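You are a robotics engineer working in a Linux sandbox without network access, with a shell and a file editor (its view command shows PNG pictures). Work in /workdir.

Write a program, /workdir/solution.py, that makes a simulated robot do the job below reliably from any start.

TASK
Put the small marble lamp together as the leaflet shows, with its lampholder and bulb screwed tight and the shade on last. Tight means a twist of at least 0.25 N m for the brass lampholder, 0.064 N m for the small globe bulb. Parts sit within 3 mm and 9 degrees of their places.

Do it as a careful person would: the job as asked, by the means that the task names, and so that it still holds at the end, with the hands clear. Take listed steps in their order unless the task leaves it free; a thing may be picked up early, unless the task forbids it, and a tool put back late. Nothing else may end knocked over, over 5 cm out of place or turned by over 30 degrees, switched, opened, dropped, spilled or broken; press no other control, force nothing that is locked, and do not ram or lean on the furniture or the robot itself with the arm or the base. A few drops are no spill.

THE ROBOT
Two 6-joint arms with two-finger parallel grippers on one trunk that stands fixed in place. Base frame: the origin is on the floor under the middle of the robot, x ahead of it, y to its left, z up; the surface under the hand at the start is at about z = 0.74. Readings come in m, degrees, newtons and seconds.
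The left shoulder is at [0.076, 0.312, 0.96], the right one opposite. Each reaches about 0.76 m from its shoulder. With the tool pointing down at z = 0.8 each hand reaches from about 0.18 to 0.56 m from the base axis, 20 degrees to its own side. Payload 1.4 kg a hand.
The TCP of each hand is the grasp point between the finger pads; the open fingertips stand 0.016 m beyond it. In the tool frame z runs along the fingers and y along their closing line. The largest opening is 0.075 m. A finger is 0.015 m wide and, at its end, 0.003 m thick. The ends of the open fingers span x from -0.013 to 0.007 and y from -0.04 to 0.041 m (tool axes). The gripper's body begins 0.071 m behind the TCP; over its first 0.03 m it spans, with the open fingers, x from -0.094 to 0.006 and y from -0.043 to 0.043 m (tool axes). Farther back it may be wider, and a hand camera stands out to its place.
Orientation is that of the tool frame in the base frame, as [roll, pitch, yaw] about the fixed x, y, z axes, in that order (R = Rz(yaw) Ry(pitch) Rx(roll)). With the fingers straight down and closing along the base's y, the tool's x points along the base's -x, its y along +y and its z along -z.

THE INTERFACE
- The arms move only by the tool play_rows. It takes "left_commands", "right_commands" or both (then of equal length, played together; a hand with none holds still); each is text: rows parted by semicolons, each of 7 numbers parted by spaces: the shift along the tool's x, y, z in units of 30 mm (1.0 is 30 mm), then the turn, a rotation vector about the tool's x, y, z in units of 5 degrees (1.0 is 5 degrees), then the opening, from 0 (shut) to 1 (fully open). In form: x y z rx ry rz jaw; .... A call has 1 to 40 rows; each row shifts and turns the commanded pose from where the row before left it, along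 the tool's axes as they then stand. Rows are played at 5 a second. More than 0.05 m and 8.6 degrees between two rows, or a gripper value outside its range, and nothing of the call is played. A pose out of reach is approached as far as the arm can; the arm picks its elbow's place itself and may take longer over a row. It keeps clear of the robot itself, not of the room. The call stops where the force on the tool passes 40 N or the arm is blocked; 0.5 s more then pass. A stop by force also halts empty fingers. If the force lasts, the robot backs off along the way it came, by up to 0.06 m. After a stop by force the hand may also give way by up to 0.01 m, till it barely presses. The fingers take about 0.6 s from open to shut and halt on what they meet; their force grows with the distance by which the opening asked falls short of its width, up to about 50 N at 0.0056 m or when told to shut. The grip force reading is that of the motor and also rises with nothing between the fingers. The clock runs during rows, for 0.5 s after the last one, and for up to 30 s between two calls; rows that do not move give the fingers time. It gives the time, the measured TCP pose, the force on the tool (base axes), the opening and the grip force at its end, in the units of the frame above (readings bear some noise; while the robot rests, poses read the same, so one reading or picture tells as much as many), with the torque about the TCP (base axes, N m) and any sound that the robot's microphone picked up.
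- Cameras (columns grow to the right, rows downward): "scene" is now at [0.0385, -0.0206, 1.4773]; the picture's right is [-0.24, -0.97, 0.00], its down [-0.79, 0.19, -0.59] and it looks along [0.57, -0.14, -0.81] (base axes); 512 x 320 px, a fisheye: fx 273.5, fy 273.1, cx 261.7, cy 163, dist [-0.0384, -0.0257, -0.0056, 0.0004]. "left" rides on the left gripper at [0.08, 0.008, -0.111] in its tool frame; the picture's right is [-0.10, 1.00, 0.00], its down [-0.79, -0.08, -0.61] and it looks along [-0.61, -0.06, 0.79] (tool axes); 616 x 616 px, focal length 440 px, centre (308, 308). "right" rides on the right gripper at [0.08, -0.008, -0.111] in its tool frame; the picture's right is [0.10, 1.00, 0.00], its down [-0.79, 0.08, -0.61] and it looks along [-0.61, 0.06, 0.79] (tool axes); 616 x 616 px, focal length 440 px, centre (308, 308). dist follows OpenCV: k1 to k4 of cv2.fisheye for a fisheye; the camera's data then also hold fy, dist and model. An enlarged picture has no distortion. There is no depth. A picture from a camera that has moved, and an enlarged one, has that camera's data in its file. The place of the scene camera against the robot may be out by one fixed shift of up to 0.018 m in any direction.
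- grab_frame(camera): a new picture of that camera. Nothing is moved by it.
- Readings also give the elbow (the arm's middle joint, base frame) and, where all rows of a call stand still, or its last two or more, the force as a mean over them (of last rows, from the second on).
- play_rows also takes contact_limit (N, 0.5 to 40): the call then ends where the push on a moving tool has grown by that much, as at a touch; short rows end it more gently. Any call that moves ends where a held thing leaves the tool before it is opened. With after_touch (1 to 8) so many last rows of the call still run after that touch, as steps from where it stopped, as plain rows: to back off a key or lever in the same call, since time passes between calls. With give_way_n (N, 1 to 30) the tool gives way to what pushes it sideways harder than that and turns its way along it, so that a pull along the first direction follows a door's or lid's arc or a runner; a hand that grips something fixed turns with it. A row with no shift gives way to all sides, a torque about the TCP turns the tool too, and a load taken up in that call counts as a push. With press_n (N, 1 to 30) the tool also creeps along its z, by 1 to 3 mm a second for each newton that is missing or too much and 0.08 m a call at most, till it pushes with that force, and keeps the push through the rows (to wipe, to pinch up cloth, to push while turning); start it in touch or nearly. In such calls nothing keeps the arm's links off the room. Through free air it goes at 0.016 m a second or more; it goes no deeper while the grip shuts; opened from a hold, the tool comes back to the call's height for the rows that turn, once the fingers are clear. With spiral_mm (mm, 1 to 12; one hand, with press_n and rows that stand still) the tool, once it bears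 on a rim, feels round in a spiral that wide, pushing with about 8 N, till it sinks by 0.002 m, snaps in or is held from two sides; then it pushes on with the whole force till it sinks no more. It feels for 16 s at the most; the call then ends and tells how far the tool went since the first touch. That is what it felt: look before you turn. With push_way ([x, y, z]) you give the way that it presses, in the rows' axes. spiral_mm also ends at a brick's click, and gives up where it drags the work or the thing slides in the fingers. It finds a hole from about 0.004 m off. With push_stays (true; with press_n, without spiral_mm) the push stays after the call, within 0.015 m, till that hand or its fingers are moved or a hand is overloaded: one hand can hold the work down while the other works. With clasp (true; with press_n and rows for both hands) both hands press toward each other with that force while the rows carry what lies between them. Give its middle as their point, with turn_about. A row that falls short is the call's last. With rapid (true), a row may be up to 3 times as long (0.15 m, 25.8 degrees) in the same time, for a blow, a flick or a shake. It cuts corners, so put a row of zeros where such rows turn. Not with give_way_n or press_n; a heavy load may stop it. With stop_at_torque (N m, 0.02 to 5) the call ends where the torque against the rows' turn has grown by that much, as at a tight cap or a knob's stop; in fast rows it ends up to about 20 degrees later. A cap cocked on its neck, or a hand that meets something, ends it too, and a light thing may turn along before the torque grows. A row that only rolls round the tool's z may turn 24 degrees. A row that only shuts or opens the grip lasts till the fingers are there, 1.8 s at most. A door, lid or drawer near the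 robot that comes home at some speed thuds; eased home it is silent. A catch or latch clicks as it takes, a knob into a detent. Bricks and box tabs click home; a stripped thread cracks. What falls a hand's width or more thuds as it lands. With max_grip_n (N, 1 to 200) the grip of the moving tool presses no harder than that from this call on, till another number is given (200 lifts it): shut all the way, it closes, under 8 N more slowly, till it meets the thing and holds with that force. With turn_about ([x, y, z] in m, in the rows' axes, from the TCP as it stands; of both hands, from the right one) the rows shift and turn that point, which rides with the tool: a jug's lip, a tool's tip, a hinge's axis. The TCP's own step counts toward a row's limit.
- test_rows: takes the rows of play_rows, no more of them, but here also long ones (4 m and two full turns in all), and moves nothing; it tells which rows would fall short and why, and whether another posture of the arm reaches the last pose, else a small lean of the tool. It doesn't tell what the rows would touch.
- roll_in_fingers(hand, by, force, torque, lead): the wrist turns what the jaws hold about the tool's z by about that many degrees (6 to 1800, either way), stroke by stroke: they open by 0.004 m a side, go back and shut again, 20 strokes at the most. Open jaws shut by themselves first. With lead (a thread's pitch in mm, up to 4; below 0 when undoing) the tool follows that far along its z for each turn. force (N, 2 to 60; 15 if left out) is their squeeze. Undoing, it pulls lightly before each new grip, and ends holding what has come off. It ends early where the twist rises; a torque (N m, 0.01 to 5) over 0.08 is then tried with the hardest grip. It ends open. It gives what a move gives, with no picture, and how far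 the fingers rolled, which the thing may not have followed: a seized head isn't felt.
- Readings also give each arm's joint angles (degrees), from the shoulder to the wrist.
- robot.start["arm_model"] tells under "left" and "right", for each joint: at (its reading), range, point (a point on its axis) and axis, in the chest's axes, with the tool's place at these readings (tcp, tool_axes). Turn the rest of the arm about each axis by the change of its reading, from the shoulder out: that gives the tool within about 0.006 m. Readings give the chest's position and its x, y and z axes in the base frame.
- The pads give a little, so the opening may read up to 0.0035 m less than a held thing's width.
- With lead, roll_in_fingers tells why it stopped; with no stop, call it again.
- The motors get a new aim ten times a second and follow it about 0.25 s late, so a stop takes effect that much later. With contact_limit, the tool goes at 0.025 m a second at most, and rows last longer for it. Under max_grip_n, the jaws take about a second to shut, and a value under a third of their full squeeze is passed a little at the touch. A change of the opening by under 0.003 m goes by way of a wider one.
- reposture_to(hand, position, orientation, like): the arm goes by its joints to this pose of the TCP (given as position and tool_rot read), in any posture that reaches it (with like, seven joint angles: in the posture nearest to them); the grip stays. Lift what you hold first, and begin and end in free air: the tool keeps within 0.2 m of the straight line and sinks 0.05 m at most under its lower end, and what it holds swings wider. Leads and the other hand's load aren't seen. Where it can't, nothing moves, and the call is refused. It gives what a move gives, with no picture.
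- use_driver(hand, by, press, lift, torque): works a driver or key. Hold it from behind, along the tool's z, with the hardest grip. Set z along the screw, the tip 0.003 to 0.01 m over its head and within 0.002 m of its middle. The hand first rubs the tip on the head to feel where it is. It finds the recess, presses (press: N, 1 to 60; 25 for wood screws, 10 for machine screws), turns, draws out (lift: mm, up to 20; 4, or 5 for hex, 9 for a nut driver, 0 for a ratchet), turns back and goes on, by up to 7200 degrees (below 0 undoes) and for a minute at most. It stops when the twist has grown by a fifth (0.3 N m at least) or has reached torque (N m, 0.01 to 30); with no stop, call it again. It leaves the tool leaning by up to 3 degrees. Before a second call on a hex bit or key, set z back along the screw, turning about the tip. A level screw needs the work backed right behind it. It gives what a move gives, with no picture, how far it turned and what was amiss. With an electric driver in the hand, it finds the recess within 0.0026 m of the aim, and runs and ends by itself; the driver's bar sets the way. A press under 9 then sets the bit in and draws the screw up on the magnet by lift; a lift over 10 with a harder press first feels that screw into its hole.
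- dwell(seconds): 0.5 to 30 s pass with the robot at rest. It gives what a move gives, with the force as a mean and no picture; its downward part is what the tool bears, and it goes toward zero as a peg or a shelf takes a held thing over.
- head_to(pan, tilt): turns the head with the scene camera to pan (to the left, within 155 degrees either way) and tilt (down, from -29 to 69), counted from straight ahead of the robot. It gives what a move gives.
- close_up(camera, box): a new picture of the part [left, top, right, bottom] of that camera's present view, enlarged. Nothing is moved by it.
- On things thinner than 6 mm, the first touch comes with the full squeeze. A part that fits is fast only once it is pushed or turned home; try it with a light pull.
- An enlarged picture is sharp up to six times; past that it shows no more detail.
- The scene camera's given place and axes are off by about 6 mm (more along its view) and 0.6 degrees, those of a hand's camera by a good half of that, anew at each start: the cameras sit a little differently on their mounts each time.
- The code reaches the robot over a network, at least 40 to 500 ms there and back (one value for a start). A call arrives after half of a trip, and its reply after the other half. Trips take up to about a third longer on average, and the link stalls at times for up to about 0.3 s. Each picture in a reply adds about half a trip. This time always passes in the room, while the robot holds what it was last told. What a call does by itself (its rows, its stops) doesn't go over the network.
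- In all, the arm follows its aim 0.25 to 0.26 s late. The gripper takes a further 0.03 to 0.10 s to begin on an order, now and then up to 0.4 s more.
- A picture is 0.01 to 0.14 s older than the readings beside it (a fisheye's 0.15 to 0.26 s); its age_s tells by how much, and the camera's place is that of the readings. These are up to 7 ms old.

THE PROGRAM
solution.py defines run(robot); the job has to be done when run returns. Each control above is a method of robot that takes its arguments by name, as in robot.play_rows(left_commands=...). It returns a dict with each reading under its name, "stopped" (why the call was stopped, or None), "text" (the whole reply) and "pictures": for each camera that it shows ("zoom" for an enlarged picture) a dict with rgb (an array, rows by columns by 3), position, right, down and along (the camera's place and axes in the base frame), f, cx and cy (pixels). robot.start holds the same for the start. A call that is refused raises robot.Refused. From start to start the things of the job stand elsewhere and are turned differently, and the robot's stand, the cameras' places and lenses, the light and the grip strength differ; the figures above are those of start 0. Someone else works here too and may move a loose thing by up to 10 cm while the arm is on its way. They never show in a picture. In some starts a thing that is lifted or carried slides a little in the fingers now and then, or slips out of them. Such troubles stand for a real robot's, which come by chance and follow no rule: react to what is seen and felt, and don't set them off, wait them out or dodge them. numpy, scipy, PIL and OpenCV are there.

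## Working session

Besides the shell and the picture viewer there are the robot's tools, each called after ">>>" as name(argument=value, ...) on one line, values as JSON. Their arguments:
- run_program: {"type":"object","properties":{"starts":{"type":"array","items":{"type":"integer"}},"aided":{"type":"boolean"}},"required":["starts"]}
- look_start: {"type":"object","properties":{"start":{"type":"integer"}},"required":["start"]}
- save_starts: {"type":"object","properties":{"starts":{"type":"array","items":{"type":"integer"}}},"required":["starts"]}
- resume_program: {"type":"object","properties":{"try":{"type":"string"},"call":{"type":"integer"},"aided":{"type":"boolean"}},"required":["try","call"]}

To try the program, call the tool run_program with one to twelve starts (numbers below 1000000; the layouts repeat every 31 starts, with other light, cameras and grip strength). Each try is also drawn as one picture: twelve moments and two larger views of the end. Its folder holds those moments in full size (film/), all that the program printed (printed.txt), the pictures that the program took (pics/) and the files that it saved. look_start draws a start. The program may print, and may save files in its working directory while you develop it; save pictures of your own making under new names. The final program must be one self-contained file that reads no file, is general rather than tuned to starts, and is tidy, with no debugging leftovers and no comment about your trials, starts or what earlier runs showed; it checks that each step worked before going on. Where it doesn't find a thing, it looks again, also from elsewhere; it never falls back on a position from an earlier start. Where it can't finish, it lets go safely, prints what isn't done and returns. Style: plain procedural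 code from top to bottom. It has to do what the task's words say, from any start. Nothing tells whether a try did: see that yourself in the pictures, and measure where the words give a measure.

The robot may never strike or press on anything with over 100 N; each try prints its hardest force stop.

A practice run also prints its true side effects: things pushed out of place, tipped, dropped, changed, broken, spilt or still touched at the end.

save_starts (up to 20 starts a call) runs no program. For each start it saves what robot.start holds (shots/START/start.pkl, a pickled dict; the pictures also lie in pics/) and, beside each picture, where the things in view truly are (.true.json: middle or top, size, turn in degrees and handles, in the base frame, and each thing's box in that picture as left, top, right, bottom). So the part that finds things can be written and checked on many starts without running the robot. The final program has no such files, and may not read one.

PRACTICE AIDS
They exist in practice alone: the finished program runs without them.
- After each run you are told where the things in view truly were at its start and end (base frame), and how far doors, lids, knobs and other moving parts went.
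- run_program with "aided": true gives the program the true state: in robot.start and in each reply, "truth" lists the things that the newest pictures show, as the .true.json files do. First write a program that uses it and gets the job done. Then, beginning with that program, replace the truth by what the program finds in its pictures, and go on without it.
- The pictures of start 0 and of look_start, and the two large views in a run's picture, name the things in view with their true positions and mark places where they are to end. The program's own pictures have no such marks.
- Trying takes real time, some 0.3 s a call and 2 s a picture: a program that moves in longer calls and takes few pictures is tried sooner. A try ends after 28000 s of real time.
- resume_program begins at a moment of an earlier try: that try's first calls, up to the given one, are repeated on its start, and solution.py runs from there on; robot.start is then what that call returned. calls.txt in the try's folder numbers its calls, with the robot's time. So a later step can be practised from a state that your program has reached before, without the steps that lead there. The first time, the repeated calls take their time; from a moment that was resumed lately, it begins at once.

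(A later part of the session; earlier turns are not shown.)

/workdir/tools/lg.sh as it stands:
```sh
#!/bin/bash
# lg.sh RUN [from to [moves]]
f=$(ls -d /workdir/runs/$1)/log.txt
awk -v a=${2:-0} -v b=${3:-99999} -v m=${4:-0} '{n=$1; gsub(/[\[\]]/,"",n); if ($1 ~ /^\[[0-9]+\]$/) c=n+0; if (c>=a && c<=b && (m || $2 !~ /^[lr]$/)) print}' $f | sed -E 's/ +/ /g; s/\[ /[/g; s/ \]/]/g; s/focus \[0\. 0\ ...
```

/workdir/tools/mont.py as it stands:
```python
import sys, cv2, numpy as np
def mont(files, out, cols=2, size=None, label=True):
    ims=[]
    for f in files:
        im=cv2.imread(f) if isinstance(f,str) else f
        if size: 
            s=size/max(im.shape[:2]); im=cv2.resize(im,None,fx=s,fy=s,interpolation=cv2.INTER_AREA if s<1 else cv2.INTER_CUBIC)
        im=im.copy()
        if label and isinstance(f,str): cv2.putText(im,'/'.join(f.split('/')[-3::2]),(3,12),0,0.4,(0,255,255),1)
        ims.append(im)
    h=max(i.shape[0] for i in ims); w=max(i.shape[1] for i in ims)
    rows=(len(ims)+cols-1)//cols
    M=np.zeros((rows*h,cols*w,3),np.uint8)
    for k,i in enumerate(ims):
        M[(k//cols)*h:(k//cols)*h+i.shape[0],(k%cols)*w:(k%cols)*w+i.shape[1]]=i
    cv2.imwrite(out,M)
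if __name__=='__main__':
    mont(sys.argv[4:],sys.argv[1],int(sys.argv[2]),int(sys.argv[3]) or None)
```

```bash
cd /workdir; cat src/80_job.py
```

```text
# ---------------------------------------------------------------- handling the parts

def holds(arm):
    return abs(arm["opening"] / MM + 1.5 - arm["hold"]["width"]) < 5 and arm["opening"] > 0.4 * MM


def check_hold(arm):
    if not holds(arm):
        raise RuntimeError(f"the {arm['hold']['kind']} isn't between the fingers")


def check_look(w, arm, focus, **options):
    if look(w, arm, focus, **options):
        return
    move(w, arm, [arm["aim"]])
    if not look(w, arm, focus, **options):
        raise RuntimeError(f"the {focus['kind']}{' or the held part' if arm['held'] else ''} isn't where it should be")


def close_on(w, arm, part):
    set_jaw(w, arm, 0, max_grip_n=PARTS[part["kind"]]["force"])
    check_hold(arm)
    arm["held"] = part


def take(w):
    """Grip the next part, and lift it unless it is on the rod or in its thread already. Returns the arm."""
    kind = ORDER[w["done"]]
    if not things_of(w, kind):
        search(w, kind)
    parts = [part for part in things_of(w, kind) if on_lamp(w, part)] or things_of(w, kind)
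    if not parts:
        raise RuntimeError(f"the {kind} isn't in sight")
    cost, arm, grasp, part = min(((*best_grasp(w, part, part["T"]), part) for part in parts), key=lambda entry: entry[0])
    if np.isinf(cost):
        raise RuntimeError(f"no hand can take the {kind}")
    w["tried"].append((arm["name"], part["T"] @ grasp))
    park(w, w[OTHER[arm["name"]]])
    arm["hold"] = hold_for(kind, part["T"])
    arm["jaw"], hover = open_width(arm["hold"]), arm["hold"]["hover"] * MM
    travel(w, arm, raised(part["T"] @ grasp, hover))
    if w["done"] in w["troubles"] and not on_lamp(w, part) and lies_askew(w, arm, part):
        raise RuntimeError(f"the {kind} lies askew")
    check_look(w, arm, part)
    settle(w, arm, raised(part["T"] @ grasp, hover - 0.015), 2 * MM)
    if lower(w, arm, raised(part["T"] @ grasp, 3 * MM), 0.012, force=6) > 4 * MM:
        raise RuntimeError(f"the hand can't get down to the {kind}")
    check_look(w, arm, part)
    settle(w, arm, part["T"] @ grasp)
    close_on(w, arm, part)
    arm["grip"], arm["load"], arm["aim"] = inv(true_pose(arm)) @ part["T"], PARTS[kind]["weight"], arm["read"]
    if kind == "shade" or not on_lamp(w, part):
        lift(w, arm, 0.085 if on_lamp(w, part) else 0.04)
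        check_hold(arm)
    return arm


def put_down(w, arm):
    part, spot = arm["held"], best_spot(w, arm)
    travel(w, arm, raised(spot @ inv(arm["grip"]), 0.03))
    look(w, arm, part, from_head=True)
    settle(w, arm, raised(spot @ inv(arm["grip"]), 0.015), 2 * MM)
    lower(w, arm, raised(spot @ inv(arm["grip"]), -0.01), 0.004, guided=True, force=3.5)
    bear_down(w, arm, 0.3)
    let_go(w, arm, open_width(arm["hold"]))
    part["T"] = twisted(spot, twist_between(spot, part["T"], spot[:3, 3]) * [1, 1, 0, 0, 0, 1], spot[:3, 3])
    lift(w, arm, arm["hold"]["hover"] * MM)


def tool_for(w, arm, yaw, height):
    """Where the tool must be for the held part to stand on the lamp's axis."""
    return w["lamp"]["T"] @ upright(UP * height, yaw) @ inv(arm["grip"])


def line_up(w, arm, yaw):
    """Hold the part over the lamp, looking and correcting till a new look changes nothing."""
    entry = ENTRY[w["done"]]
    travel(w, arm, tool_for(w, arm, yaw, entry + 0.022))
    for count in range(4):
        check_hold(arm)
        before = arm["held"]["T"]
        check_look(w, arm, w["lamp"], from_head=True)
        if arm["held"]["kind"] == "shade":
            see_spokes(w, arm["held"])
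        change = twist_between(before, arm["held"]["T"], before[:3, 3])
        settle(w, arm, tool_for(w, arm, yaw, entry + 0.007), 1.3 * MM)
        if count and np.linalg.norm(change[:3]) < 1.5 * MM and abs(change[5]) < 2 * DEG:
            return


def rub_round(w, arm, yaw, radius, guided):
    """Press the held part lightly on what it has caught on, and take it once round the lamp's axis with a wiggle."""
    part, about = arm["held"], arm["held"]["T"][:3, 3]
    way = twist_between(arm["read"], reading_for(arm, tool_for(w, arm, yaw, height_of(part))), about)
    middle = twisted(arm["read"], way * (0.5 if guided else 1), about)
    arm["load"] = PARTS[part["kind"]]["weight"] - (2.2 if guided else 1.3)
    move(w, arm, [twisted(middle, radius * np.array([np.cos(a), np.sin(a), 0, 0, 0, 12 * np.sin(2 * a)]), about)
                  for a in np.arange(13) * np.pi / 6] + [middle])
    arm["load"] = PARTS[part["kind"]]["weight"]


def slide_on(w, arm, yaw):
    """Lower the held part onto the lamp, as far as it goes without turning."""
    step, kind = w["done"], arm["held"]["kind"]
    rest = SEAT[step] + (THREADS[kind]["length"] if kind in THREADS else drop_of(step, inv(arm["grip"])))
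    on_rod, stages = ENTRY[step] == ROD_TOP, [(ENTRY[step] - 0.008, 0.004, False)]
    if kind not in THREADS:
        stages += [(ENTRY[step] - 0.03, 0.007, on_rod), (rest + 0.006, 0.016 if on_rod else 0.008, on_rod)]
    for height, stride, guided in stages:
        goal, radii = tool_for(w, arm, yaw, height), [2, 3, 1.5] if kind == "bulb" else [2, 3, 4, 1.5, 2.5, 3.5, 5, 2, 3, 6]
        while lower(w, arm, goal, stride, guided) > 4 * MM:
            if not radii:
                raise RuntimeError(f"the {kind} doesn't go down")
            rub_round(w, arm, yaw, radii.pop(0) * MM, guided)
    lower(w, arm, tool_for(w, arm, yaw, rest - 1 * MM), 0.004, guided=True)


def grip_anew(w, arm, yaw, first, height):
    """Open the fingers, swing them back round the part to the start of a stroke, and close them."""
    part = arm["held"]
    let_go(w, arm, open_width(arm["hold"]) - 0.004)
    move(w, arm, [reading_for(arm, tool_for(w, arm, turn, height)) for turn in [*np.linspace(yaw, first, 13), first]])
    for _ in range(3):
        settle(w, arm, tool_for(w, arm, first, height), 2.5 * MM)
        set_jaw(w, arm, 0, max_grip_n=PARTS[part["kind"]]["force"])
        if holds(arm):
            break
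        let_go(w, arm, open_width(arm["hold"]) - 0.004)
        arm["grip"] = arm["grip"] @ pose(-UP * 2.5 * MM)
        lift(w, arm, 2.5 * MM)
    check_hold(arm)
    arm["held"] = part


def screw_in(w, arm, yaw):
    """Turn the held part clockwise, notch by notch and stroke by stroke, till the twist says that it is tight."""
    part, seat = arm["held"], SEAT[w["done"]]
    check_look(w, arm, w["lamp"], from_head=True)
    if np.linalg.norm(part["T"][:2, 3] - w["lamp"]["T"][:2, 3]) > 5 * MM or lean_of(part["T"]) > 10 * DEG:
        rise_clear(w, arm)
        raise RuntimeError(f"the {part['kind']} has missed its thread")
    thread, height = THREADS[part["kind"]], min(height_of(part), seat + THREADS[part["kind"]]["length"])
    first, last = best_stroke(w, arm, yaw)
    twists = [0.05] * 5
    while min(twists[-2:]) < min(np.median(twists), 0.2) + thread["tight"]:
        if height < seat - 1.5 * thread["pitch"]:
            raise RuntimeError(f"the {part['kind']} doesn't get tight")
        if yaw < last + 2 * DEG:
            grip_anew(w, arm, yaw, first, max(height, seat))
            yaw = first
        angle = min(yaw - last, NOTCH if twists[-1] < np.median(twists) + 0.09 else 3 * DEG)
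        yaw, height, arm["load"] = yaw - angle, height - thread["pitch"] * angle / (2 * np.pi), -1.0
        move(w, arm, [reading_for(arm, tool_for(w, arm, yaw, max(height, seat)))])
        twists.append(arm["twist"])


def leave(w, arm, yaw):
    """Let go of the part on the lamp, see where it sits, and take the hand away."""
    part = arm["held"]
    if part["kind"] not in THREADS:
        bear_down(w, arm, 0.5)
    let_go(w, arm, open_width(arm["hold"]))
    part["T"] = w["lamp"]["T"] @ upright(UP * SEAT[w["done"]], yaw)
    rise_clear(w, arm)
    check_look(w, arm, part, from_head=True)
    if part["kind"] == "shade":
        park(w, arm)
        see_spokes(w, part)


def rise_clear(w, arm):
    """Go straight up, till the hand and its load are above what stands near."""
    now = true_pose(arm)[:3, 3]
    near = [thing for thing in things_but(w, arm["held"]) if np.linalg.norm(thing["T"][:2, 3] - now[:2]) < 0.11]
    top = max([levels_of(thing).max() for thing in near if thing["kind"] != "leaflet"] + [TABLE + 0.02])
    lowest = min(now[2] - 0.02, levels_of(arm["held"]).min() if arm["held"] else np.inf)
    if lowest < top + 0.01:
        lift(w, arm, top + 0.015 - lowest)


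def seated_part(w):
    """The part of the present step, if it has been seen in its place on the lamp."""
    for part in things_of(w, ORDER[w["done"]]):
        off = inv(raised(w["lamp"]["T"], SEAT[w["done"]])) @ part["T"]
        turned_right = part["kind"] != "shade" or abs(wrap(yaw_of(off), 120 * DEG)) < 6.5 * DEG
        if on_lamp(w, part) and abs(off[2, 3]) < 4 * MM and lean_of(off) < 4 * DEG and turned_right:
            return part
    return None


def fit_part(w):
    """Bring the next part from wherever it is to its place on the lamp."""
    kind, arm = ORDER[w["done"]], next((w[hand] for hand in HANDS if w[hand]["held"]), None)
    if arm or kind in THREADS or not seated_part(w):
        arm = arm or take(w)
        for _ in range(3):
            if best_yaw(w, arm) is None and not on_lamp(w, arm["held"]):
                put_down(w, arm)
                arm = take(w)
        if on_lamp(w, arm["held"]):
            yaw = like_turn(kind, inv(w["lamp"]["T"]) @ arm["held"]["T"])
        else:
            yaw = best_yaw(w, arm)
            if yaw is None:
                raise RuntimeError(f"no hand can bring the {kind} to the lamp")
            line_up(w, arm, yaw)
        slide_on(w, arm, yaw)
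        if kind in THREADS:
            screw_in(w, arm, yaw)
        leave(w, arm, yaw)
    part = seated_part(w)
    if not part:
        raise RuntimeError(f"the {kind} doesn't sit right")
    w["things"] = things_but(w, part)
    w["lamp"]["shape"] = w["lamp"]["shape"] + lifted(part["shape"], SEAT[w["done"]])
    w["done"], w["tried"] = w["done"] + 1, []


# ---------------------------------------------------------------- the job

def back_off(w):
    """After a trouble: open the fingers unless they carry a part clear of the lamp, and take the arms away."""
    for arm in (w[hand] for hand in HANDS):
        part = arm["held"]
        if part and (on_lamp(w, part) or not holds(arm)):
            w["things"] = things_but(w, part)
            let_go(w, arm, open_width(arm["hold"]))
        elif not part and arm["jaw"] == 0:
            let_go(w, arm, arm["opening"] + 0.022)
        rise_clear(w, arm)
    for hand in HANDS:
        park(w, w[hand])


def new_world(robot):
    w = {"robot": robot, "things": [], "scene": np.eye(4), "lamp": {"shape": SHAPES["foot"]}, "done": 0, "tried": [],
         "troubles": []}
    for hand in HANDS:
        w[hand] = new_arm(hand, robot.start)
    robot.head_to(pan=0, tilt=60)
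    return w


def empty_hands(w):
    for arm in (w[hand] for hand in HANDS if w[hand]["held"]):
        put_down(w, arm)
        park(w, arm)


def assemble(w):
    """Go on with the lamp from wherever things stand. A part that gives trouble again is sought and taken anew."""
    kind, troubles = ORDER[w["done"]], w["troubles"].count(w["done"])
    back_off(w)
    survey(w)
    if troubles > 1:
        empty_hands(w)
    for hand in HANDS[::-1]:
        if not w[hand]["calibrated"]:
            park(w, w[OTHER[hand]])
            calibrate(w, w[hand])
    if troubles in (3, 6):
        w["things"] = things_but(w, *[part for part in things_of(w, kind) if not on_lamp(w, part)])
        search(w, kind)
    while w["done"] < len(ORDER):
        fit_part(w)


def attempt(w, work):
    try:
        work(w)
    except (RuntimeError, w["robot"].Refused) as trouble:
        print(f"After {w['done']} of {len(ORDER)} parts: {trouble}.")
        w["troubles"].append(w["done"])


def run(robot):
    w = new_world(robot)
    while w["done"] < len(ORDER) and w["troubles"].count(w["done"]) < 8:
        attempt(w, assemble)
    for work in (back_off, empty_hands, back_off):
        attempt(w, work)
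    print("The lamp is put together." if w["done"] == len(ORDER) else f"Not fitted: {', '.join(ORDER[w['done']:])}.")
```

```bash
cd /workdir; ls runs | tail -20; cat tools/sm.sh; cat tools/off.py; cat tools/t36.py; cat tools/t37.py; ls runs/040_start76/*.pkl runs/040_start77/*.pkl runs/040_start71/*.pkl
```

```text
038_start45
038_start46
039_start33
039_start35
039_start38
039_start41
039_start45
039_start46
040_start63
040_start65
040_start66
040_start67
040_start68
040_start70
040_start71
040_start73
040_start74
040_start75
040_start76
040_start77
#!/bin/bash
for d in $(ls -dv /workdir/runs/$1_start${2:-*}); do n=$(basename $d); echo "== $n $(tail -1 $d/log.txt)"; /workdir/tools/lg.sh $n | grep -E "TROUBLE|MOVED|screwed|!!| False |spokes.*z \[(0.9|1)" | sed -E 's/tool \[0\. .*//; s/; the commanded.*//; s/assemble fit_part //; s/diff.*//' | awk '{k=$0; sub(/^\[[0-9]+\]/,"",k); if (k!=p) print; p=k}' | cut -c1-${3:-150}; done
import json,glob,pickle,sys,os
import numpy as np, cv2
np.set_printoptions(precision=4,suppress=True,linewidth=200)
for _f in sorted(glob.glob('/workdir/src/[1-8]*.py')): exec(compile(open(_f).read(),_f,'exec'))
from mont import mont
def loadpic(path):
    path=path.replace('.png','')
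    P=json.load(open(path+'.json'));P['rgb']=cv2.imread(path+'.png')[...,::-1]
    return P
KIND={'tall marble taper':'taper','brass band':'band','green marble block':'green','flared marble block':'flared','small linen lampshade':'shade','brass lampholder':'holder','small globe bulb':'bulb','marble lamp foot':'foot'}
def truth_bodies(things):
    out={}
    for t in things:
        if t['name'] in KIND:
            k=KIND[t['name']]
            out[(k,tuple(t['centre']))]={'kind':k,'shape':SHAPES[k],'T':upright([*t['centre'][:2],t['foot_top_z'][0]],t['yaw']*DEG)}
    return list(out.values())
def draw(view,bodies,screens=[],scale=1,col=(0,0,255),im=None):
    if im is None:
        im=np.ascontiguousarray(view['rgb'][...,::-1]).astype(np.uint8)
        if scale!=1: im=cv2.resize(im,None,fx=scale,fy=scale,interpolation=cv2.INTER_CUBIC)
    for b in bodies:
        p,_=outline(view,b,bodies+screens,4)
        for u,v in (project(view,p)+.5)*scale-.5: cv2.circle(im,(int(round(u*16)),int(round(v*16))),12,col,-1,cv2.LINE_AA,4)
    return im
def survey_pics(run):
    """lists of (scene, 6 zooms, following zooms) for every survey of a run"""
    fs=sorted(glob.glob(f'/workdir/runs/{run}/pics/*.png'),key=lambda f:int(os.path.basename(f).split('_')[0]))
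    return [fs[i:i+9] for i,f in enumerate(fs) if f.endswith('scene.png') and len(fs)>i+6 and all(g.endswith('zoom.png') for g in fs[i+1:i+7])]
def state(run,name):
    return pickle.load(open(glob.glob(f'/workdir/runs/{run}/state_{name}*.pkl')[0],'rb'))[0]
U6=np.repeat([MM,DEG],3)
exec(open('off.py').read())
import time
for f in sorted(glob.glob('/workdir/runs/03[789]_*/state_*noway*.pkl')):
    w=pickle.load(open(f,'rb'))[0]; arm=w[f.split('_')[-1][:-4]]; goal=w['goal']; hand=arm['name']; arm.setdefault('misread',np.zeros(6))
    U=[DEG,MM,MM,DEG,DEG]
    balls = hand_balls(max(arm["opening"], arm["jaw"]))
    if arm["held"]: balls = np.r_[balls, load_balls(arm["held"]["kind"], arm["grip"])]
    ps=[true_pose(arm),goal,pose_at(hand,stance_of(hand,goal))]
    print(f[14:],(stance_of(hand,ps[0])/U).round(),(stance_of(hand,goal)/U).round(),'gaps',room(arm,ps,balls,obstacles(w,arm)),'joints',(joint_room(arm,np.array(ps))/DEG).round(1))
    for T in ps[:2]:
        up=np.array([raised(T,h) for h in np.arange(0,0.12,0.015)])
        print('    up: gap',(room(arm,up,balls,obstacles(w,arm))/MM).round(),'joint',(joint_room(arm,up)/DEG).round())
    t=time.time()
    try: print('    route',len(route(w,arm,goal)),round(time.time()-t,1))
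    except RuntimeError as e: print('   ',e,round(time.time()-t,1))
exec(open('off.py').read())
rng=np.random.default_rng(0); n=0; bad=[]
U=[DEG,MM,MM,DEG,DEG]
for d in sorted(glob.glob('../runs/031_start*')+glob.glob('../runs/037_start*')+glob.glob('../runs/039_start4[56]')):
    w=state(os.path.basename(d),'*_0'); w['tried']=[]; w['troubles']=[]; out=[]
    for h in HANDS: w[h].setdefault('misread',np.zeros(6))
    for step,kind in enumerate(ORDER):
        w['done']=step
        if not things_of(w,kind): continue
        c,p=min(((best_grasp(w,p,p['T'])[0],p) for p in things_of(w,kind)),key=lambda e:e[0]); out.append(f'{c:.1f}')
        for k in range(int(sys.argv[1])*(kind!='band')):
            T=upright(p['T'][:3,3]+np.r_[rng.uniform(.04,.1)*unit(rng.normal(size=2)),0],rng.uniform(0,6))
            if T[0,3]<0.17+width_of(p)/2 or clearance(T[None,None,:3,3]+UP*.004,np.array([width_of(p)*.6]),things_but(w,p))[0]<0.01: continue
            c=best_grasp(w,p,T)[0]; n+=1
            if c>22: bad.append((d[-2:],kind,T[:2,3].round(2),round(yaw_of(T)/DEG)%90,round(float(c),0)))
        w['things']=things_but(w,p); w['lamp']['shape']=w['lamp']['shape']+lifted(p['shape'],SEAT[step])
    print(d[8:],*out)
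print(n,*bad,sep='\n')
runs/040_start71/state_110_trouble.pkl
runs/040_start71/state_130_0.pkl
runs/040_start71/state_178_1.pkl
runs/040_start71/state_228_2.pkl
runs/040_start71/state_269_3.pkl
runs/040_start71/state_26_trouble.pkl
runs/040_start71/state_320_4.pkl
runs/040_start71/state_369_5.pkl
runs/040_start71/state_40_trouble.pkl
runs/040_start71/state_410_6.pkl
runs/040_start71/state_455_7.pkl
runs/040_start71/state_54_trouble.pkl
runs/040_start71/state_657_8.pkl
runs/040_start71/state_68_trouble.pkl
runs/040_start71/state_803_9.pkl
runs/040_start71/state_82_trouble.pkl
runs/040_start71/state_96_trouble.pkl
runs/040_start76/state_117_2.pkl
runs/040_start76/state_159_3.pkl
runs/040_start76/state_202_4.pkl
runs/040_start76/state_245_5.pkl
runs/040_start76/state_27_0.pkl
runs/040_start76/state_280_6.pkl
runs/040_start76/state_318_7.pkl
runs/040_start76/state_326_trouble.pkl
runs/040_start76/state_337_7.pkl
runs/040_start76/state_349_trouble.pkl
runs/040_start76/state_360_7.pkl
runs/040_start76/state_374_trouble.pkl
runs/040_start76/state_395_7.pkl
runs/040_start76/state_410_trouble.pkl
runs/040_start76/state_422_7.pkl
runs/040_start76/state_433_trouble.pkl
runs/040_start76/state_444_7.pkl
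runs/040_start76/state_455_trouble.pkl
runs/040_start76/state_475_7.pkl
runs/040_start76/state_494_trouble.pkl
runs/040_start76/state_508_7.pkl
runs/040_start76/state_508_trouble.pkl
runs/040_start76/state_72_1.pkl
runs/040_start77/state_128_2.pkl
runs/040_start77/state_172_3.pkl
runs/040_start77/state_207_4.pkl
runs/040_start77/state_249_5.pkl
runs/040_start77/state_261_trouble.pkl
runs/040_start77/state_274_5.pkl
runs/040_start77/state_274_trouble.pkl
runs/040_start77/state_283_5.pkl
runs/040_start77/state_283_trouble.pkl
runs/040_start77/state_294_5.pkl
runs/040_start77/state_294_trouble.pkl
runs/040_start77/state_304_5.pkl
runs/040_start77/state_304_trouble.pkl
runs/040_start77/state_313_5.pkl
runs/040_start77/state_313_trouble.pkl
runs/040_start77/state_324_5.pkl
runs/040_start77/state_324_trouble.pkl
runs/040_start77/state_32_0.pkl
runs/040_start77/state_334_5.pkl
runs/040_start77/state_334_trouble.pkl
runs/040_start77/state_82_1.pkl
```

```bash
cd /workdir; cat tools/held.py tools/t41.py tools/t14.py tools/ed.py tools/pic.py; cat tools/build.sh; cat src/x9.py
```

```text
exec(open('off.py').read())
import re,time
from pic import pic_for
_S=pickle.load(open('/workdir/shots/0/start.pkl','rb'))
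def held_cases(kind,runs='03[01368]_*'):
    step=ORDER.index(kind)
    for d in sorted(glob.glob('/workdir/runs/'+runs)):
        run=os.path.basename(d); L=open(d+'/log.txt').read()
        sts=sorted(glob.glob(f'{d}/state_*_{step}.pkl'),key=lambda f:int(f.split('_')[-2]))
        if not sts or not os.path.exists(d+'/pics/000_left.json'): continue
        for m in re.finditer(r"\[(\d+)\] look (\w+) foot True .*?\('"+kind+r"'.*\n\[\d+\] +held \[(.*?)\] yaw (\S+) lean (\S+) in hand \[(.*?)\].*?(?:TRUE \[(.*?)\] yaw (\S+) tilt (\S+).*)?\n",L):
            c,hand=int(m[1]),m[2]
            w=pickle.load(open([f for f in sts if int(f.split('_')[-2])<c][-1],'rb'))[0]; arm=w[hand]; w['troubles']=[]
            try: P,Z=loadpic(pic_for(run,c-1)),loadpic(pic_for(run,c))
            except Exception: continue
            yield run,c,w,arm,P,Z,m
def setup(run,w,arm,P,Z,m,kind):
    hand=arm['name']
    # mount as read: from the last picture taken at a checkpoint is not stored, so use the nominal one
    mount=inv(read_pose(_S,hand))@camera_pose(_S['pictures'][hand])
    arm['read']=camera_pose(P)@inv(mount); arm['load']=PARTS[kind]['weight']; arm['hold']=hold_for(kind,np.eye(4)); arm['opening']=(arm['hold']['width']-1.8)*MM
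    arm['errors'][NEARBY]=0; arm['doubt'][NEARBY,:]=0; arm['doubt'][:,NEARBY]=0; arm['doubt'][NEARBY,NEARBY]=np.diag(ERROR_SPREAD[NEARBY]**2)
    o=w[OTHER[hand]]; o['read']=pose([0.17,0.56*SIDE[o['name']],0.98],tool_axes(50*DEG*SIDE[o['name']],20*DEG))
    part=things_of(w,kind)[0]; part['shape']=SHAPES[kind]; part['T']=upright(np.array(m[3].split(),float)*MM,float(m[4])*DEG); arm['held']=part; arm['grip']=inv(true_pose(arm))@part['T']
    class R:
        def close_up(s,**k): return {'pictures':{'zoom':Z}}
    w['robot']=R()
    return part
_A=adjust
def adjust(views,*a,**k):
    global VIEWS; VIEWS=views; return _A(views,*a,**k)
def crop(v,part,bodies,r=130,s=2):
    u,vv=(project(v,middle_of(part))*s).astype(int)+400
    return np.pad(draw(v,[part],bodies,s),((400,400),(400,400),(0,0)))[vv-r*s:vv+r*s,u-r*s*3//4:u+r*s*3//4]
exec(open('held.py').read())
ims=[]
for run,st,calls,off in (('039_start45','469_trouble',(391,457,459,465),-11.3),):
  w=state(run,st); arm=w['right']; arm['held']=None; arm['load']=0;arm['opening']=.064
  w['things']=state(run,'457_7')['things']; w['lamp']=things_of(w,'foot')[0]
  mount=inv(read_pose(_S,'right'))@camera_pose(_S['pictures']['right'])
  for c in calls:
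    P=loadpic(pic_for(run,c)); arm['read']=camera_pose(P)@inv(mount); arm['doubt'][NEARBY,NEARBY]+=np.diag(ERROR_SPREAD[NEARBY]**2)
    print(look(w,arm,things_of(w,'holder')[0],picture=P)); v=VIEWS[0]
    im=None
    for z,col in((890,(0,0,255)),(860,(0,255,0))):
        tr={'shape':[wire((150+off,-400,z),(150+off,0,z))],'T':np.eye(4)}
        im=draw(v,[tr],col=col,im=im)
    tr={'shape':[wire(*[(150+off,y,890) for y in range(-400,1,20)])],'T':np.eye(4)}
    lay_on(v,tr,[],[0],0.02); print(c,'eye',v['T'][:3,3]/MM-[off,0,0],'edge x at 890',150+tr['T'][0,3]/MM,support(v,tr,[]))
    ims.append(draw(v,[tr],col=(255,0,0),im=im))
mont(ims,'../v/a.png',4,400)
exec(open('off.py').read())
import time; ims=[]
def replay(run,k,w=None):
    fs=survey_pics(run)[k]; it=iter(fs+[fs[-1]]*3)
    class R:
        def close_up(s,**k): return {'pictures':{'zoom':loadpic(next(it))}}
        def grab_frame(s,**k): return {'pictures':{'scene':loadpic(next(it))}}
    if w is None:
        w=state(run,'*_0'); w.update(things=[],scene=np.eye(4),tried=[],lamp={'shape':SHAPES['foot']})
        for h in HANDS: w[h].update(calibrated=False,read=pose([0.17,0.56*SIDE[h],0.98],tool_axes(50*DEG*SIDE[h],20*DEG)))
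    w['robot']=R(); w['troubles']=[]
    global table_view
    TV=globals().setdefault('TV0',table_view)
    def table_view(w): w['tv']=TV(w); return w['tv']
    t=time.time();survey(w)
    print(run,f'{time.time()-t:.0f}s',len(w['things']),' '.join(f"{t['kind'][:3]}{t.get('likeness',0):.2f}" for t in w['things'] if t['kind']!='band'))
    return w
if __name__=='__main__' and len(sys.argv)>1:
    for d in sorted(glob.glob(f'../runs/{sys.argv[1]}_start*')):
        w=replay(os.path.basename(d),0); ims.append(cv2.resize(draw(w["tv"],w["things"]),None,fx=.4,fy=.4,interpolation=cv2.INTER_AREA))
    ims+=[ims[0]*0]*(-len(ims)%3); cv2.imwrite("../v/a.png",np.vstack([np.hstack(ims[i:i+3]) for i in range(0,len(ims),3)]))
def sub(f,*pairs):
    f='/workdir/src/'+f;s=open(f).read()
    for a,b in zip(pairs[::2],pairs[1::2]):
        assert s.count(a)==1,(f,s.count(a),a)
        s=s.replace(a,b)
    open(f,'w').write(s)
def func(f,name,new):
    import re
    f='/workdir/src/'+f;s=open(f).read()
    m=re.search(r'^def '+name+r'\(.*?(?=^\S|\Z)',s,re.S|re.M) if 0 else re.search(r'^def '+name+r'\(.*\n(?:(?:[ \t].*)?\n)*',s,re.M)
    assert m,name
    s=s[:m.start()]+(new.strip('\n')+'\n\n\n' if new else '')+s[m.end():]
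    open(f,'w').write(s.rstrip('\n')+'\n')
import glob,os,sys
def pic_for(run,call):
    """picture file taken by that call"""
    calls=[l.split() for l in open(f'/workdir/runs/{run}/calls.txt')]
    n=[int(c[0]) for c in calls if len(c)>3 and c[3] in('grab_frame','close_up')]
    fs=sorted([f for f in glob.glob(f'/workdir/runs/{run}/pics/*.png') if not os.path.basename(f).startswith('000')],key=lambda f:int(os.path.basename(f).split('_')[0]))
    return fs[n.index(call)+len(fs)-len(n)]
if __name__=='__main__':
    print(*[pic_for(sys.argv[1],int(c)) for c in sys.argv[2:]])
#!/bin/bash
# build.sh [final | state.pkl] [extra.py]
cd /workdir
cat src/[1-8]*.py > solution.py
[ "$1" = final ] && exit
cat src/90_debug.py >> solution.py
for a in "$@"; do case $a in
*.pkl) python3 -c "import base64,zlib,sys;print('STATE=',repr(base64.b64encode(zlib.compress(open('$a','rb').read())).decode()))" >> solution.py; echo "STATE_NAME='$a'" >> solution.py;;
*.py) cat $a >> solution.py;;
esac; done
python3 -c "exec(open('solution.py').read().replace('open(\"log.txt\", \"w\")','None'))"

DROP = {"rng": None, "plan": None}
@hook("slide_on")
def _(f, w, arm, yaw):
    log("LINED UP", arm["hold"]["tilt"], truth_of(arm["held"])); lift(w, arm, 0.015); raise KeyError
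def drop(w):
    arm = next((w[h] for h in HANDS if w[h]["held"]), None) or take(w); rng = DROP["rng"]
    for _ in range(200):
        a, r = rng.uniform(-np.pi, np.pi), rng.uniform(0.03, 0.22)
        s = stance_of(arm["name"], true_pose(arm)); T = pose(w["lamp"]["T"][:3, 3] + [r * np.cos(a), r * np.sin(a), 0.28 - 0.7 * r], true_pose(arm)[:3, :3])
        if joint_room(arm, T) > 10 * DEG and T[0, 3] > 0.27:
            try: route(w, arm, T); break
            except RuntimeError: pass
    travel(w, arm, T); log("DROP", arm["held"]["kind"], fmt(arm["held"]["T"]), f"r {r:.2f}")
    set_jaw(w, arm, 0.07); set_jaw(w, arm, 0)
def run(robot):
    w = new_world(Spy(robot)); DROP["rng"] = rng = np.random.default_rng(int(robot.start["left_position"][0] * 1e4))
    try:
        back_off(w); survey(w)
        for hand in HANDS[::-1]:
            park(w, w[OTHER[hand]]); calibrate(w, w[hand])
        for step in rng.permutation([0, 0, 6, 6, 7, 7, 8, 8, 2, 1])[:6]:
            w["done"], w["tried"], w["troubles"] = int(step), [], []
            if ORDER[step] in DROP.setdefault("lost", []): continue
            try: drop(w)
            except RuntimeError as e: log("NO DROP", e); back_off(w); survey(w); empty_hands(w); continue
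            w["troubles"] = [w["done"]]
            try:
                while len(w["troubles"]) < 4: attempt(w, assemble)
                print("LOST", ORDER[step]); log("LOST", ORDER[step]); DROP["lost"].append(ORDER[step]); attempt(w, back_off)
            except KeyError: print("ok", ORDER[step])
            attempt(w, empty_hands); attempt(w, back_off); survey(w)
    except Exception:
        log(traceback.format_exc()); print(traceback.format_exc()[-900:])
def missing(w, kind):
    return (EXTRAS + ORDER).count(kind) - len(things_of(w, kind))
```

```bash
cd /workdir; tools/sm.sh 040 76 220; tools/sm.sh 040 77 200; tools/sm.sh 040 71 220; ls runs/040_start71/o00* | head -30; ls runs/040_start76/o0[345]*
```

```text
== 040_start76 [508] real 992 cpu 89 routes 6
[324] look right holder False [holder 0.00/0] 
[326] TROUBLE the holder isnt where it should be [take check_look]
[347] look right holder False [holder 0.00/0] 
[349] TROUBLE the holder isnt where it should be [take check_look]
[372] look left holder False [holder 0.50/26] 
[374] look left holder False [holder 0.50/24] tool [-0. 0. 0. 0. 0. 0.] focus [-0. 0. -0. 0.] TRUE yaw 132.0 tilt 0 z [0.74 0.778] 
[374] TROUBLE the holder isnt where it should be [take check_look]
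[408] look left holder False [holder 0.44/23] 
[410] look left holder False [holder 0.45/27] 
[410] TROUBLE the holder isnt where it should be [take check_look]
[414] ** MOVED model shelf [0.305 0.945 0.757] 0.0 0
[431] look right holder False [holder 0.00/0] 
[433] TROUBLE the holder isnt where it should be [take check_look]
[453] look right holder False [holder 0.00/0] 
[455] TROUBLE the holder isnt where it should be [take check_look]
[494] !! play_rows stopped in row 9 left hand: the held thing left the tool
[494] TROUBLE the left arm stopped: stopped in row 9 left hand: the held thing left the tool
[500] ** MOVED brass lampholder [0.195 -0.151 0.763] 136.0 58
[508] TROUBLE no hand can take the holder [take]
== 040_start77 [334] real 591 cpu 29 routes 1
[261] !! play_rows stopped in row 10 left hand: the held thing left the tool
[261] TROUBLE the left arm stopped: stopped in row 10 left hand: the held thing left the tool
[266] ** MOVED brass band [0.43 0.208 0.748] -98.0 0
[274] TROUBLE no hand can take the band [take]
== 040_start71 [860] real 1781 cpu 56 routes 3
[26] look left foot False [foot 0.43/262] 
[26] TROUBLE the left hands camera doesnt show the lamps foot [assemble calibrate]
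[40] look left foot False [foot 0.40/263] 
[40] TROUBLE the left hands camera doesnt show the lamps foot [assemble calibrate]
[54] look left foot False [foot 0.44/264] 
[54] TROUBLE the left hands camera doesnt show the lamps foot [assemble calibrate]
[68] look left foot False [foot 0.43/262] tool [-0. 0. 0. 0. 0. 0.] focus [-0. -0. 0. 0.] TRUE yaw -90.0 tilt 0 z [0.74 0.931] 
[68] TROUBLE the left hands camera doesnt show the lamps foot [assemble calibrate]
[82] look left foot False [foot 0.41/266] tool [-0. -0. 0. 0. 0. 0.] focus [-0. -0. 0. 0.] TRUE yaw -90.0 tilt 0 z [0.74 0.931] 
[82] TROUBLE the left hands camera doesnt show the lamps foot [assemble calibrate]
[96] look left foot False [foot 0.42/262] 
[96] TROUBLE the left hands camera doesnt show the lamps foot [assemble calibrate]
[110] look left foot False [foot 0.42/264] tool [-0. -0. 0. 0. 0. 0.] focus [-0. -0. 0. 0.] TRUE yaw -90.0 tilt 0 z [0.74 0.931] 
[110] TROUBLE the left hands camera doesnt show the lamps foot [assemble calibrate]
[271] look left band False [band 0.34/111 band 0.44/138] tool [-0. 0. 0. 0. 0. 0.] 
[653] screwed 109 median 0.07 last [0.05 0.11 0.36 0.28 0.45 0.32 0.43 0.39]
[799] screwed 74 median 0.05 last [0.08 0.05 0.04 0.05 0.06 0.1 0.29 0.38]
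[821] spokes 119.7 -> 119.7 TRUE yaw -88.0 tilt 2 z [1.027 1.123] 
[825] spokes 120.2 -> 120.2 TRUE yaw -88.0 tilt 1 z [1.009 1.101] 
[860] spokes 119.8 -> 122.8 TRUE yaw -88.0 tilt 0 z [0.933 1.023] 
runs/040_start71/o0013_survey.jpg
runs/040_start71/o0016_fingers.jpg
runs/040_start71/o0016_look.jpg
runs/040_start71/o0018_fingers.jpg
runs/040_start71/o0018_look.jpg
runs/040_start71/o0020_fingers.jpg
runs/040_start71/o0020_look.jpg
runs/040_start71/o0022_fingers.jpg
runs/040_start71/o0022_look.jpg
runs/040_start71/o0026_fingers.jpg
runs/040_start71/o0026_look.jpg
runs/040_start71/o0037_survey.jpg
runs/040_start71/o0040_fingers.jpg
runs/040_start71/o0040_look.jpg
runs/040_start71/o0051_survey.jpg
runs/040_start71/o0054_fingers.jpg
runs/040_start71/o0054_look.jpg
runs/040_start71/o0065_survey.jpg
runs/040_start71/o0068_fingers.jpg
runs/040_start71/o0068_look.jpg
runs/040_start71/o0079_survey.jpg
runs/040_start71/o0082_fingers.jpg
runs/040_start71/o0082_look.jpg
runs/040_start71/o0093_survey.jpg
runs/040_start71/o0096_fingers.jpg
runs/040_start71/o0096_look.jpg
runs/040_start76/o0300_look.jpg
runs/040_start76/o0318_look.jpg
runs/040_start76/o0320_look.jpg
runs/040_start76/o0324_look.jpg
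runs/040_start76/o0326_look.jpg
runs/040_start76/o0337_survey.jpg
runs/040_start76/o0340_look.jpg
runs/040_start76/o0342_look.jpg
runs/040_start76/o0347_look.jpg
runs/040_start76/o0349_look.jpg
runs/040_start76/o0360_survey.jpg
runs/040_start76/o0363_look.jpg
runs/040_start76/o0365_look.jpg
runs/040_start76/o0372_look.jpg
runs/040_start76/o0374_look.jpg
runs/040_start76/o0386_survey.jpg
runs/040_start76/o0399_look.jpg
runs/040_start76/o0401_look.jpg
runs/040_start76/o0408_look.jpg
runs/040_start76/o0410_look.jpg
runs/040_start76/o0422_survey.jpg
runs/040_start76/o0425_look.jpg
runs/040_start76/o0427_look.jpg
runs/040_start76/o0431_look.jpg
runs/040_start76/o0433_look.jpg
runs/040_start76/o0444_survey.jpg
runs/040_start76/o0447_look.jpg
runs/040_start76/o0449_look.jpg
runs/040_start76/o0453_look.jpg
runs/040_start76/o0455_look.jpg
runs/040_start76/o0466_survey.jpg
runs/040_start76/o0479_look.jpg
runs/040_start76/o0481_look.jpg
runs/040_start76/o0485_look.jpg
runs/040_start76/o0508_survey.jpg
```

```bash
cd /workdir; python3 tools/mont.py v/a.png 3 500 runs/040_start71/o0026_look.jpg runs/040_start71/o0124_look.jpg runs/040_start71/o0271_look.jpg runs/040_start76/o0320_look.jpg runs/040_start76/o0372_look.jpg runs/040_start76/o0485_look.jpg; grep -E "^\[(16|18|20|22|124|126|128|130)\] (look|fing)" runs/040_start71/log.txt | cut -c1-160; grep -hE "look (left|right) foot" runs/04*/log.txt | head -0; for d in runs/040_* runs/039_*; do for h in right left; do grep -m1 -E "look $h foot True" $d/log.txt | sed -E 's/focus.*//' ; done; done
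```

```text
[16] fingers [0.96, 0.96] [ 2.8 -1.9  0.8  0.1  0.1 -0.1]
[16] look right foot True cpu 0.5 [('foot', '0.89/217')] tool [-37.8  15.9   1.2  -0.5  -0.3   0.4] focus [-0. -0.  0.  0.]  TRUE [0.455, -0.03, 0.835] yaw -90.
[18] fingers [1.0, 0.6] [ 2.9 -1.2  0.7  0.2  0.1  0.2]
[18] look right foot True cpu 0.3 [('foot', '0.82/338')] tool [-3.1 -1.2  0.8  0.1 -1.   0.1] focus [-0. -0.  0.  0.]  TRUE [0.455, -0.03, 0.835] yaw -90.0 tilt
[20] fingers [0.61, 0.69] [ 2.9 -1.1  0.8  0.2  0.1  0.2]
[20] look right foot True cpu 0.3 [('foot', '0.78/319')] tool [-0.5 -1.9 -0.4  0.1 -0.1 -0.1] focus [-0. -0.  0.  0.]  TRUE [0.455, -0.03, 0.835] yaw -90.0 tilt
[22] fingers [0.99, 0.68] [ 2.8 -1.1  0.8  0.2  0.1  0.2]
[22] look right foot True cpu 0.2 [('foot', '0.81/409')] tool [-0.9 -2.3 -0.7 -0.1  0.2 -0.2] focus [-0. -0.  0.  0.]  TRUE [0.455, -0.03, 0.835] yaw -90.0 tilt
[124] fingers [0.92, 0.84] [-0.3 -0.3  3.1  0.3  0.2  0.2]
[124] look left foot True cpu 0.3 [('foot', '0.51/239')] tool [-30.1   0.6   8.8  -1.5   0.8   2.1] focus [-0. -0.  0.  0.]  TRUE [0.455, -0.03, 0.835] yaw -90.
[126] fingers [0.15, 1.0] [-0.3 -0.4  3.1  0.3  0.2  0.2]
[126] look left foot True cpu 0.2 [('foot', '0.85/323')] tool [-9.7 10.2  2.7  0.2 -4.6 -0.5] focus [-0. -0.  0.  0.]  TRUE [0.455, -0.03, 0.835] yaw -90.0 tilt
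[128] fingers [0.82, 0.95] [-0.3 -0.6  3.1  0.3  0.2  0.1]
[128] look left foot True cpu 0.2 [('foot', '0.82/319')] tool [-1.4 -2.5 -6.5  1.3  0.1 -0.1] focus [-0. -0.  0.  0.]  TRUE [0.455, -0.03, 0.835] yaw -90.0 tilt
[130] fingers [1.0, 0.96] [-0.4 -0.6  3.1  0.3  0.3  0.1]
[130] look left foot True cpu 0.1 [('foot', '0.72/411')] tool [-3.   1.8 -2.7 -0.5  1.3 -0.2] focus [-0. -0.  0.  0.]  TRUE [0.455, -0.03, 0.835] yaw -90.0 tilt
[16] look right foot True cpu 0.4 [('foot', '0.89/269')] tool [ 2.  -3.9 -3.8 -2.1  0.7 -0.2] 
[26] look left foot True cpu 0.3 [('foot', '0.80/284')] tool [ 5.2 13.7 -2.8  2.8  0.8  0.9] 
[15] look right foot True cpu 0.4 [('foot', '0.93/248')] tool [ 2.1  4.8  5.3  4.5 -2.3 -4.7] 
[25] look left foot True cpu 0.2 [('foot', '0.89/246')] tool [ -4.6 -11.4  -0.7   0.   -0.3  -0.2] 
[15] look right foot True cpu 0.4 [('foot', '0.88/267')] tool [ 1.4 -1.1 -1.8 -1.5  1.  -0.7] 
[25] look left foot True cpu 0.3 [('foot', '0.87/311')] tool [-5.4 -3.1  4.8 -1.7 -3.4  1.5] 
[16] look right foot True cpu 0.4 [('foot', '0.93/248')] tool [ 5.5  3.3 -1.2 -2.5  1.4 -1.5] 
[26] look left foot True cpu 0.3 [('foot', '0.86/301')] tool [ 0.8 16.2 -2.2  1.6 -0.3 -1.5] 
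[14] look right foot True cpu 0.4 [('foot', '0.92/252')] tool [-0.1  1.3  1.8 -1.7 -1.1  0.8] 
[24] look left foot True cpu 0.3 [('foot', '0.89/305')] tool [-3.5  1.8  0.8 -0.8 -0.7  2.6] 
[15] look right foot True cpu 0.4 [('foot', '0.87/295')] tool [  4.5 -22.   -3.1  -3.9   1.5  -1.7] 
[25] look left foot True cpu 0.3 [('foot', '0.83/292')] tool [-0.8 -8.7  2.5  1.  -2.2 -0.2] 
[16] look right foot True cpu 0.5 [('foot', '0.89/217')] tool [-37.8  15.9   1.2  -0.5  -0.3   0.4] 
[124] look left foot True cpu 0.3 [('foot', '0.51/239')] tool [-30.1   0.6   8.8  -1.5   0.8   2.1] 
[15] look right foot True cpu 0.5 [('foot', '0.94/266')] tool [-1.   6.5  2.8 -1.2  0.5  2.5] 
[25] look left foot True cpu 0.4 [('foot', '0.82/263')] tool [-14.1  -4.7   4.1  -5.3  -0.2   2.2] 
[15] look right foot True cpu 0.4 [('foot', '0.88/269')] tool [-1.5 -5.8 -0.1 -1.6  1.2  3.9] 
[25] look left foot True cpu 0.4 [('foot', '0.86/273')] tool [-4.8 -8.6  2.4 -0.5 -2.2  0.4] 
[15] look right foot True cpu 0.5 [('foot', '0.94/249')] tool [-2.1  8.3  2.3 -0.  -1.9 -2.3] 
[25] look left foot True cpu 0.4 [('foot', '0.91/260')] tool [ 4.9 18.8 -4.3  3.5  2.1  2.3] 
[15] look right foot True cpu 0.5 [('foot', '0.95/230')] tool [  1.3 -18.2   1.7   0.7   1.1  -3. ] 
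[21] look left foot True cpu 0.3 [('foot', '0.89/315')] tool [  2.9 -11.9  -0.9   1.8  -0.7  -0.9] 
[16] look right foot True cpu 0.4 [('foot', '0.88/270')] tool [-7.5 10.9  5.4  2.2 -3.3  0.2] 
[26] look left foot True cpu 0.3 [('foot', '0.89/310')] tool [ 5.8  8.1 -1.1  3.1 -0.3  0.1] 
[15] look right foot True cpu 0.5 [('foot', '0.92/277')] tool [-7.9 -4.4 -2.4 -3.4 -0.8  4.1] 
[26] look left foot True cpu 0.4 [('foot', '0.94/243')] tool [-6.8 12.3  0.1  2.3  1.3 -0.8] 
[16] look right foot True cpu 0.4 [('foot', '0.84/249')] tool [ -3.2 -13.6  -1.6  -1.5   1.   -1.1] 
[24] look left foot True cpu 0.3 [('foot', '0.85/315')] tool [ -9.1 -16.6   3.8  -1.8  -3.3   1.6] 
[16] look right foot True cpu 0.5 [('foot', '0.86/293')] tool [13.8 16.7  2.2 -0.5 -1.7  1.2] 
[25] look left foot True cpu 0.4 [('foot', '0.86/286')] tool [14.3 13.4  1.9 -0.6 -1.1  1.6] 
[16] look right foot True cpu 0.4 [('foot', '0.87/290')] tool [14.3  3.9 -0.3 -2.4 -0.7 -0.8] 
[26] look left foot True cpu 0.4 [('foot', '0.90/272')] tool [ 8.9 11.8 -0.3 -0.   0.6  0.1] 
[15] look right foot True cpu 0.4 [('foot', '0.93/232')] tool [-12.    3.5   1.9   0.6   1.1  -3.7] 
[21] look left foot True cpu 0.3 [('foot', '0.86/299')] tool [-8.2 10.9 -0.1  1.9 -0.6 -1. ] 
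[16] look right foot True cpu 0.4 [('foot', '0.86/268')] tool [-15.4  14.9   5.8   2.5  -3.6   0.8] 
[26] look left foot True cpu 0.3 [('foot', '0.85/301')] tool [-2.5 12.2 -1.3  3.  -0.4  0.6] 
```

View /workdir/v/a.png

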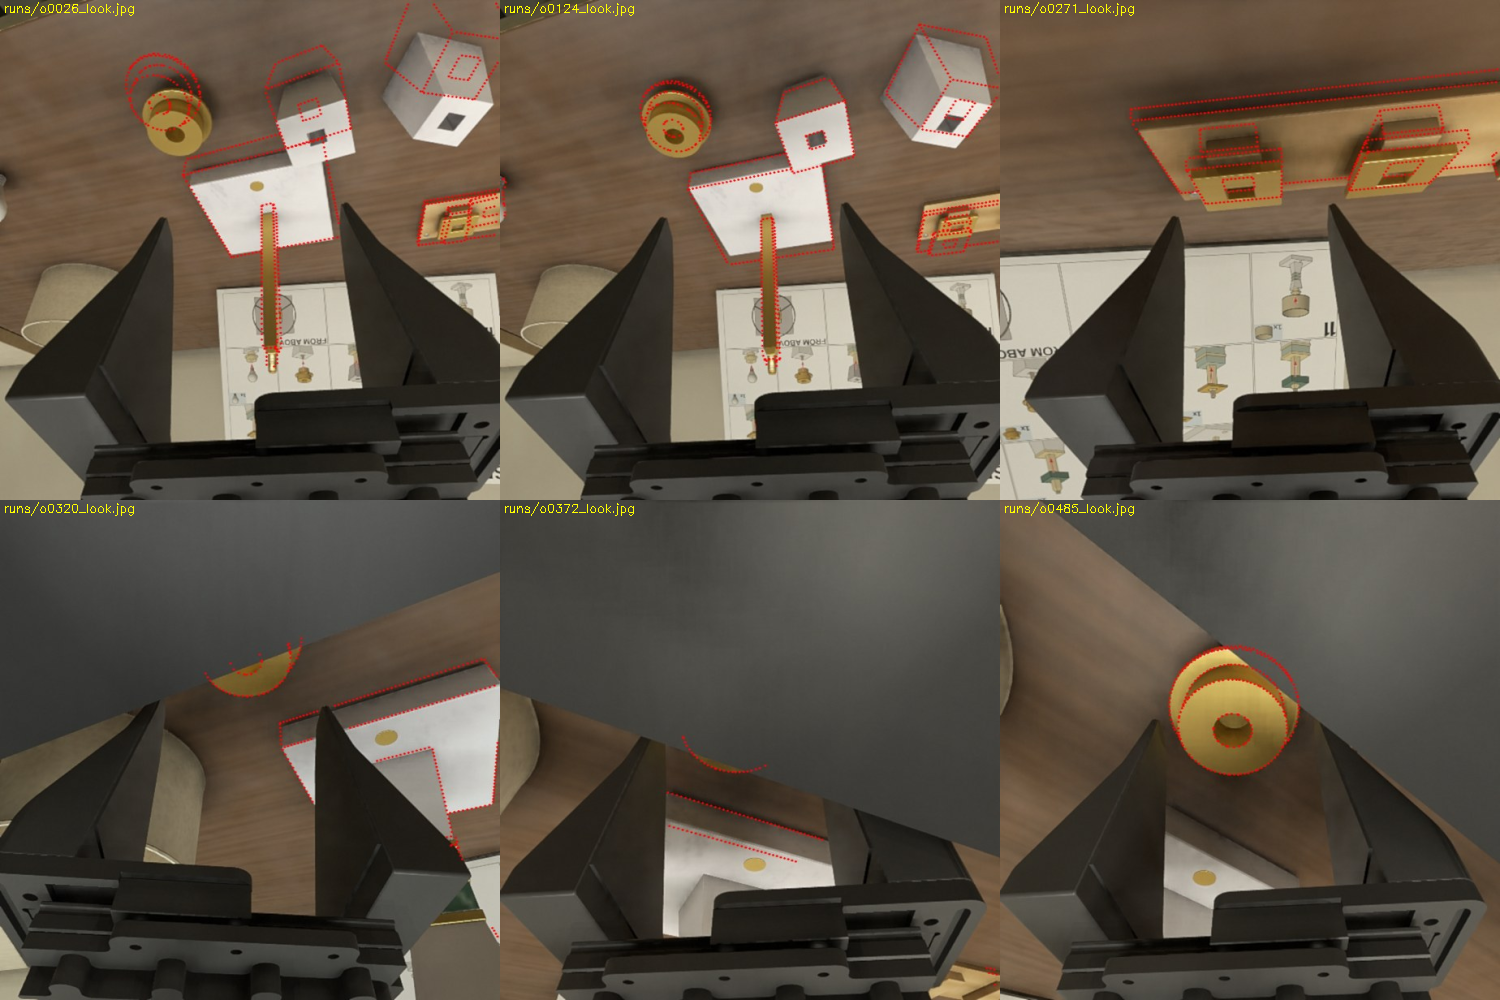

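```bash
cd /workdir; for d in runs/040_* ; do echo $d $(grep -m1 "survey cpu" $d/log.txt) $(grep -m1 -E "^\[[0-9]+\]    foot" $d/log.txt | sed 's/.*diff//'); done; cat tools/t40.py
```

```text
runs/040_start63 [13] survey cpu 4.4 [ 8.2 1.6 -5.7 -0.1 0.1 -0. ] [13] foot [404.9 22.8 740. ] yaw -0.3 lean 0.0 0.70
runs/040_start65 [12] survey cpu 4.6 [-12.8 0.8 -0.1 0.1 -0.3 -0. ] [12] foot [403.5 -88.5 740. ] yaw -0.3 lean 0.0 0.66
runs/040_start66 [12] survey cpu 4.4 [-2.1 0.6 -3.1 0.3 -0.5 0. ] [12] foot [354.2 -73.6 740. ] yaw -0.3 lean 0.0 0.67
runs/040_start67 [13] survey cpu 4.0 [-6.6 0.7 2.6 -0. 0.2 0. ] [13] foot [405.3 -66.3 740. ] yaw 0.2 lean 0.0 0.71
runs/040_start68 [12] survey cpu 5.3 [10.1 -0.1 -4.2 0.1 1.1 -0. ] [12] foot [ 403.8 -125.5 740. ] yaw 0.2 lean 0.0 0.55
runs/040_start70 [12] survey cpu 4.2 [ 4.8 -0.1 -3.8 -0.2 0.1 0. ] [12] foot [453.9 -36.8 740. ] yaw 0.0 lean 0.0 0.67
runs/040_start71 [13] survey cpu 4.4 [-23.5 0.5 -6.3 -0.1 0.1 0. ] [13] foot [416.2 -12.1 740. ] yaw -0.0 lean 0.0 0.70
runs/040_start73 [12] survey cpu 4.1 [-11.2 -0.4 -1.9 0.4 0.3 -0. ] [12] foot [403.4 -69.5 740. ] yaw -0.2 lean 0.0 0.67
runs/040_start74 [12] survey cpu 4.3 [11.8 0.7 -8.8 -0.4 -0.4 -0. ] [12] foot [403.4 -81.8 740. ] yaw -0.1 lean 0.0 0.66
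runs/040_start75 [12] survey cpu 3.8 [ 2. 0.3 -3.9 0.2 0.5 -0. ] [12] foot [453.7 -25.4 740. ] yaw -0.3 lean 0.0 0.61
runs/040_start76 [12] survey cpu 5.4 [ 9. -1.9 -11.7 0.2 0.2 0. ] [12] foot [ 356.3 -144. 740. ] yaw 0.5 lean 0.0 0.45
runs/040_start77 [13] survey cpu 4.7 [ 7.6 -0.7 0.4 0.4 0.2 0. ] [13] foot [353.1 -32.4 740. ] yaw -0.3 lean 0.0 0.79
exec(open('t14.py').read().split("if __name__")[0])
import re,io,contextlib
for d in sorted(glob.glob('../runs/03[1789]_start*'))[int(sys.argv[1])::2]:
    run=os.path.basename(d)
    m=re.search(r'look \w+ foot True.*TRUE \[(.*?)\]',open(d+'/log.txt').read())
    with contextlib.redirect_stdout(io.StringIO()): w=replay(run,0)
    print(run,len(w['things']),((middle_of(w['lamp'])-eval(m[1]))/MM).round(1))
```

View /workdir/runs/040_start71/o0013_survey.jpg

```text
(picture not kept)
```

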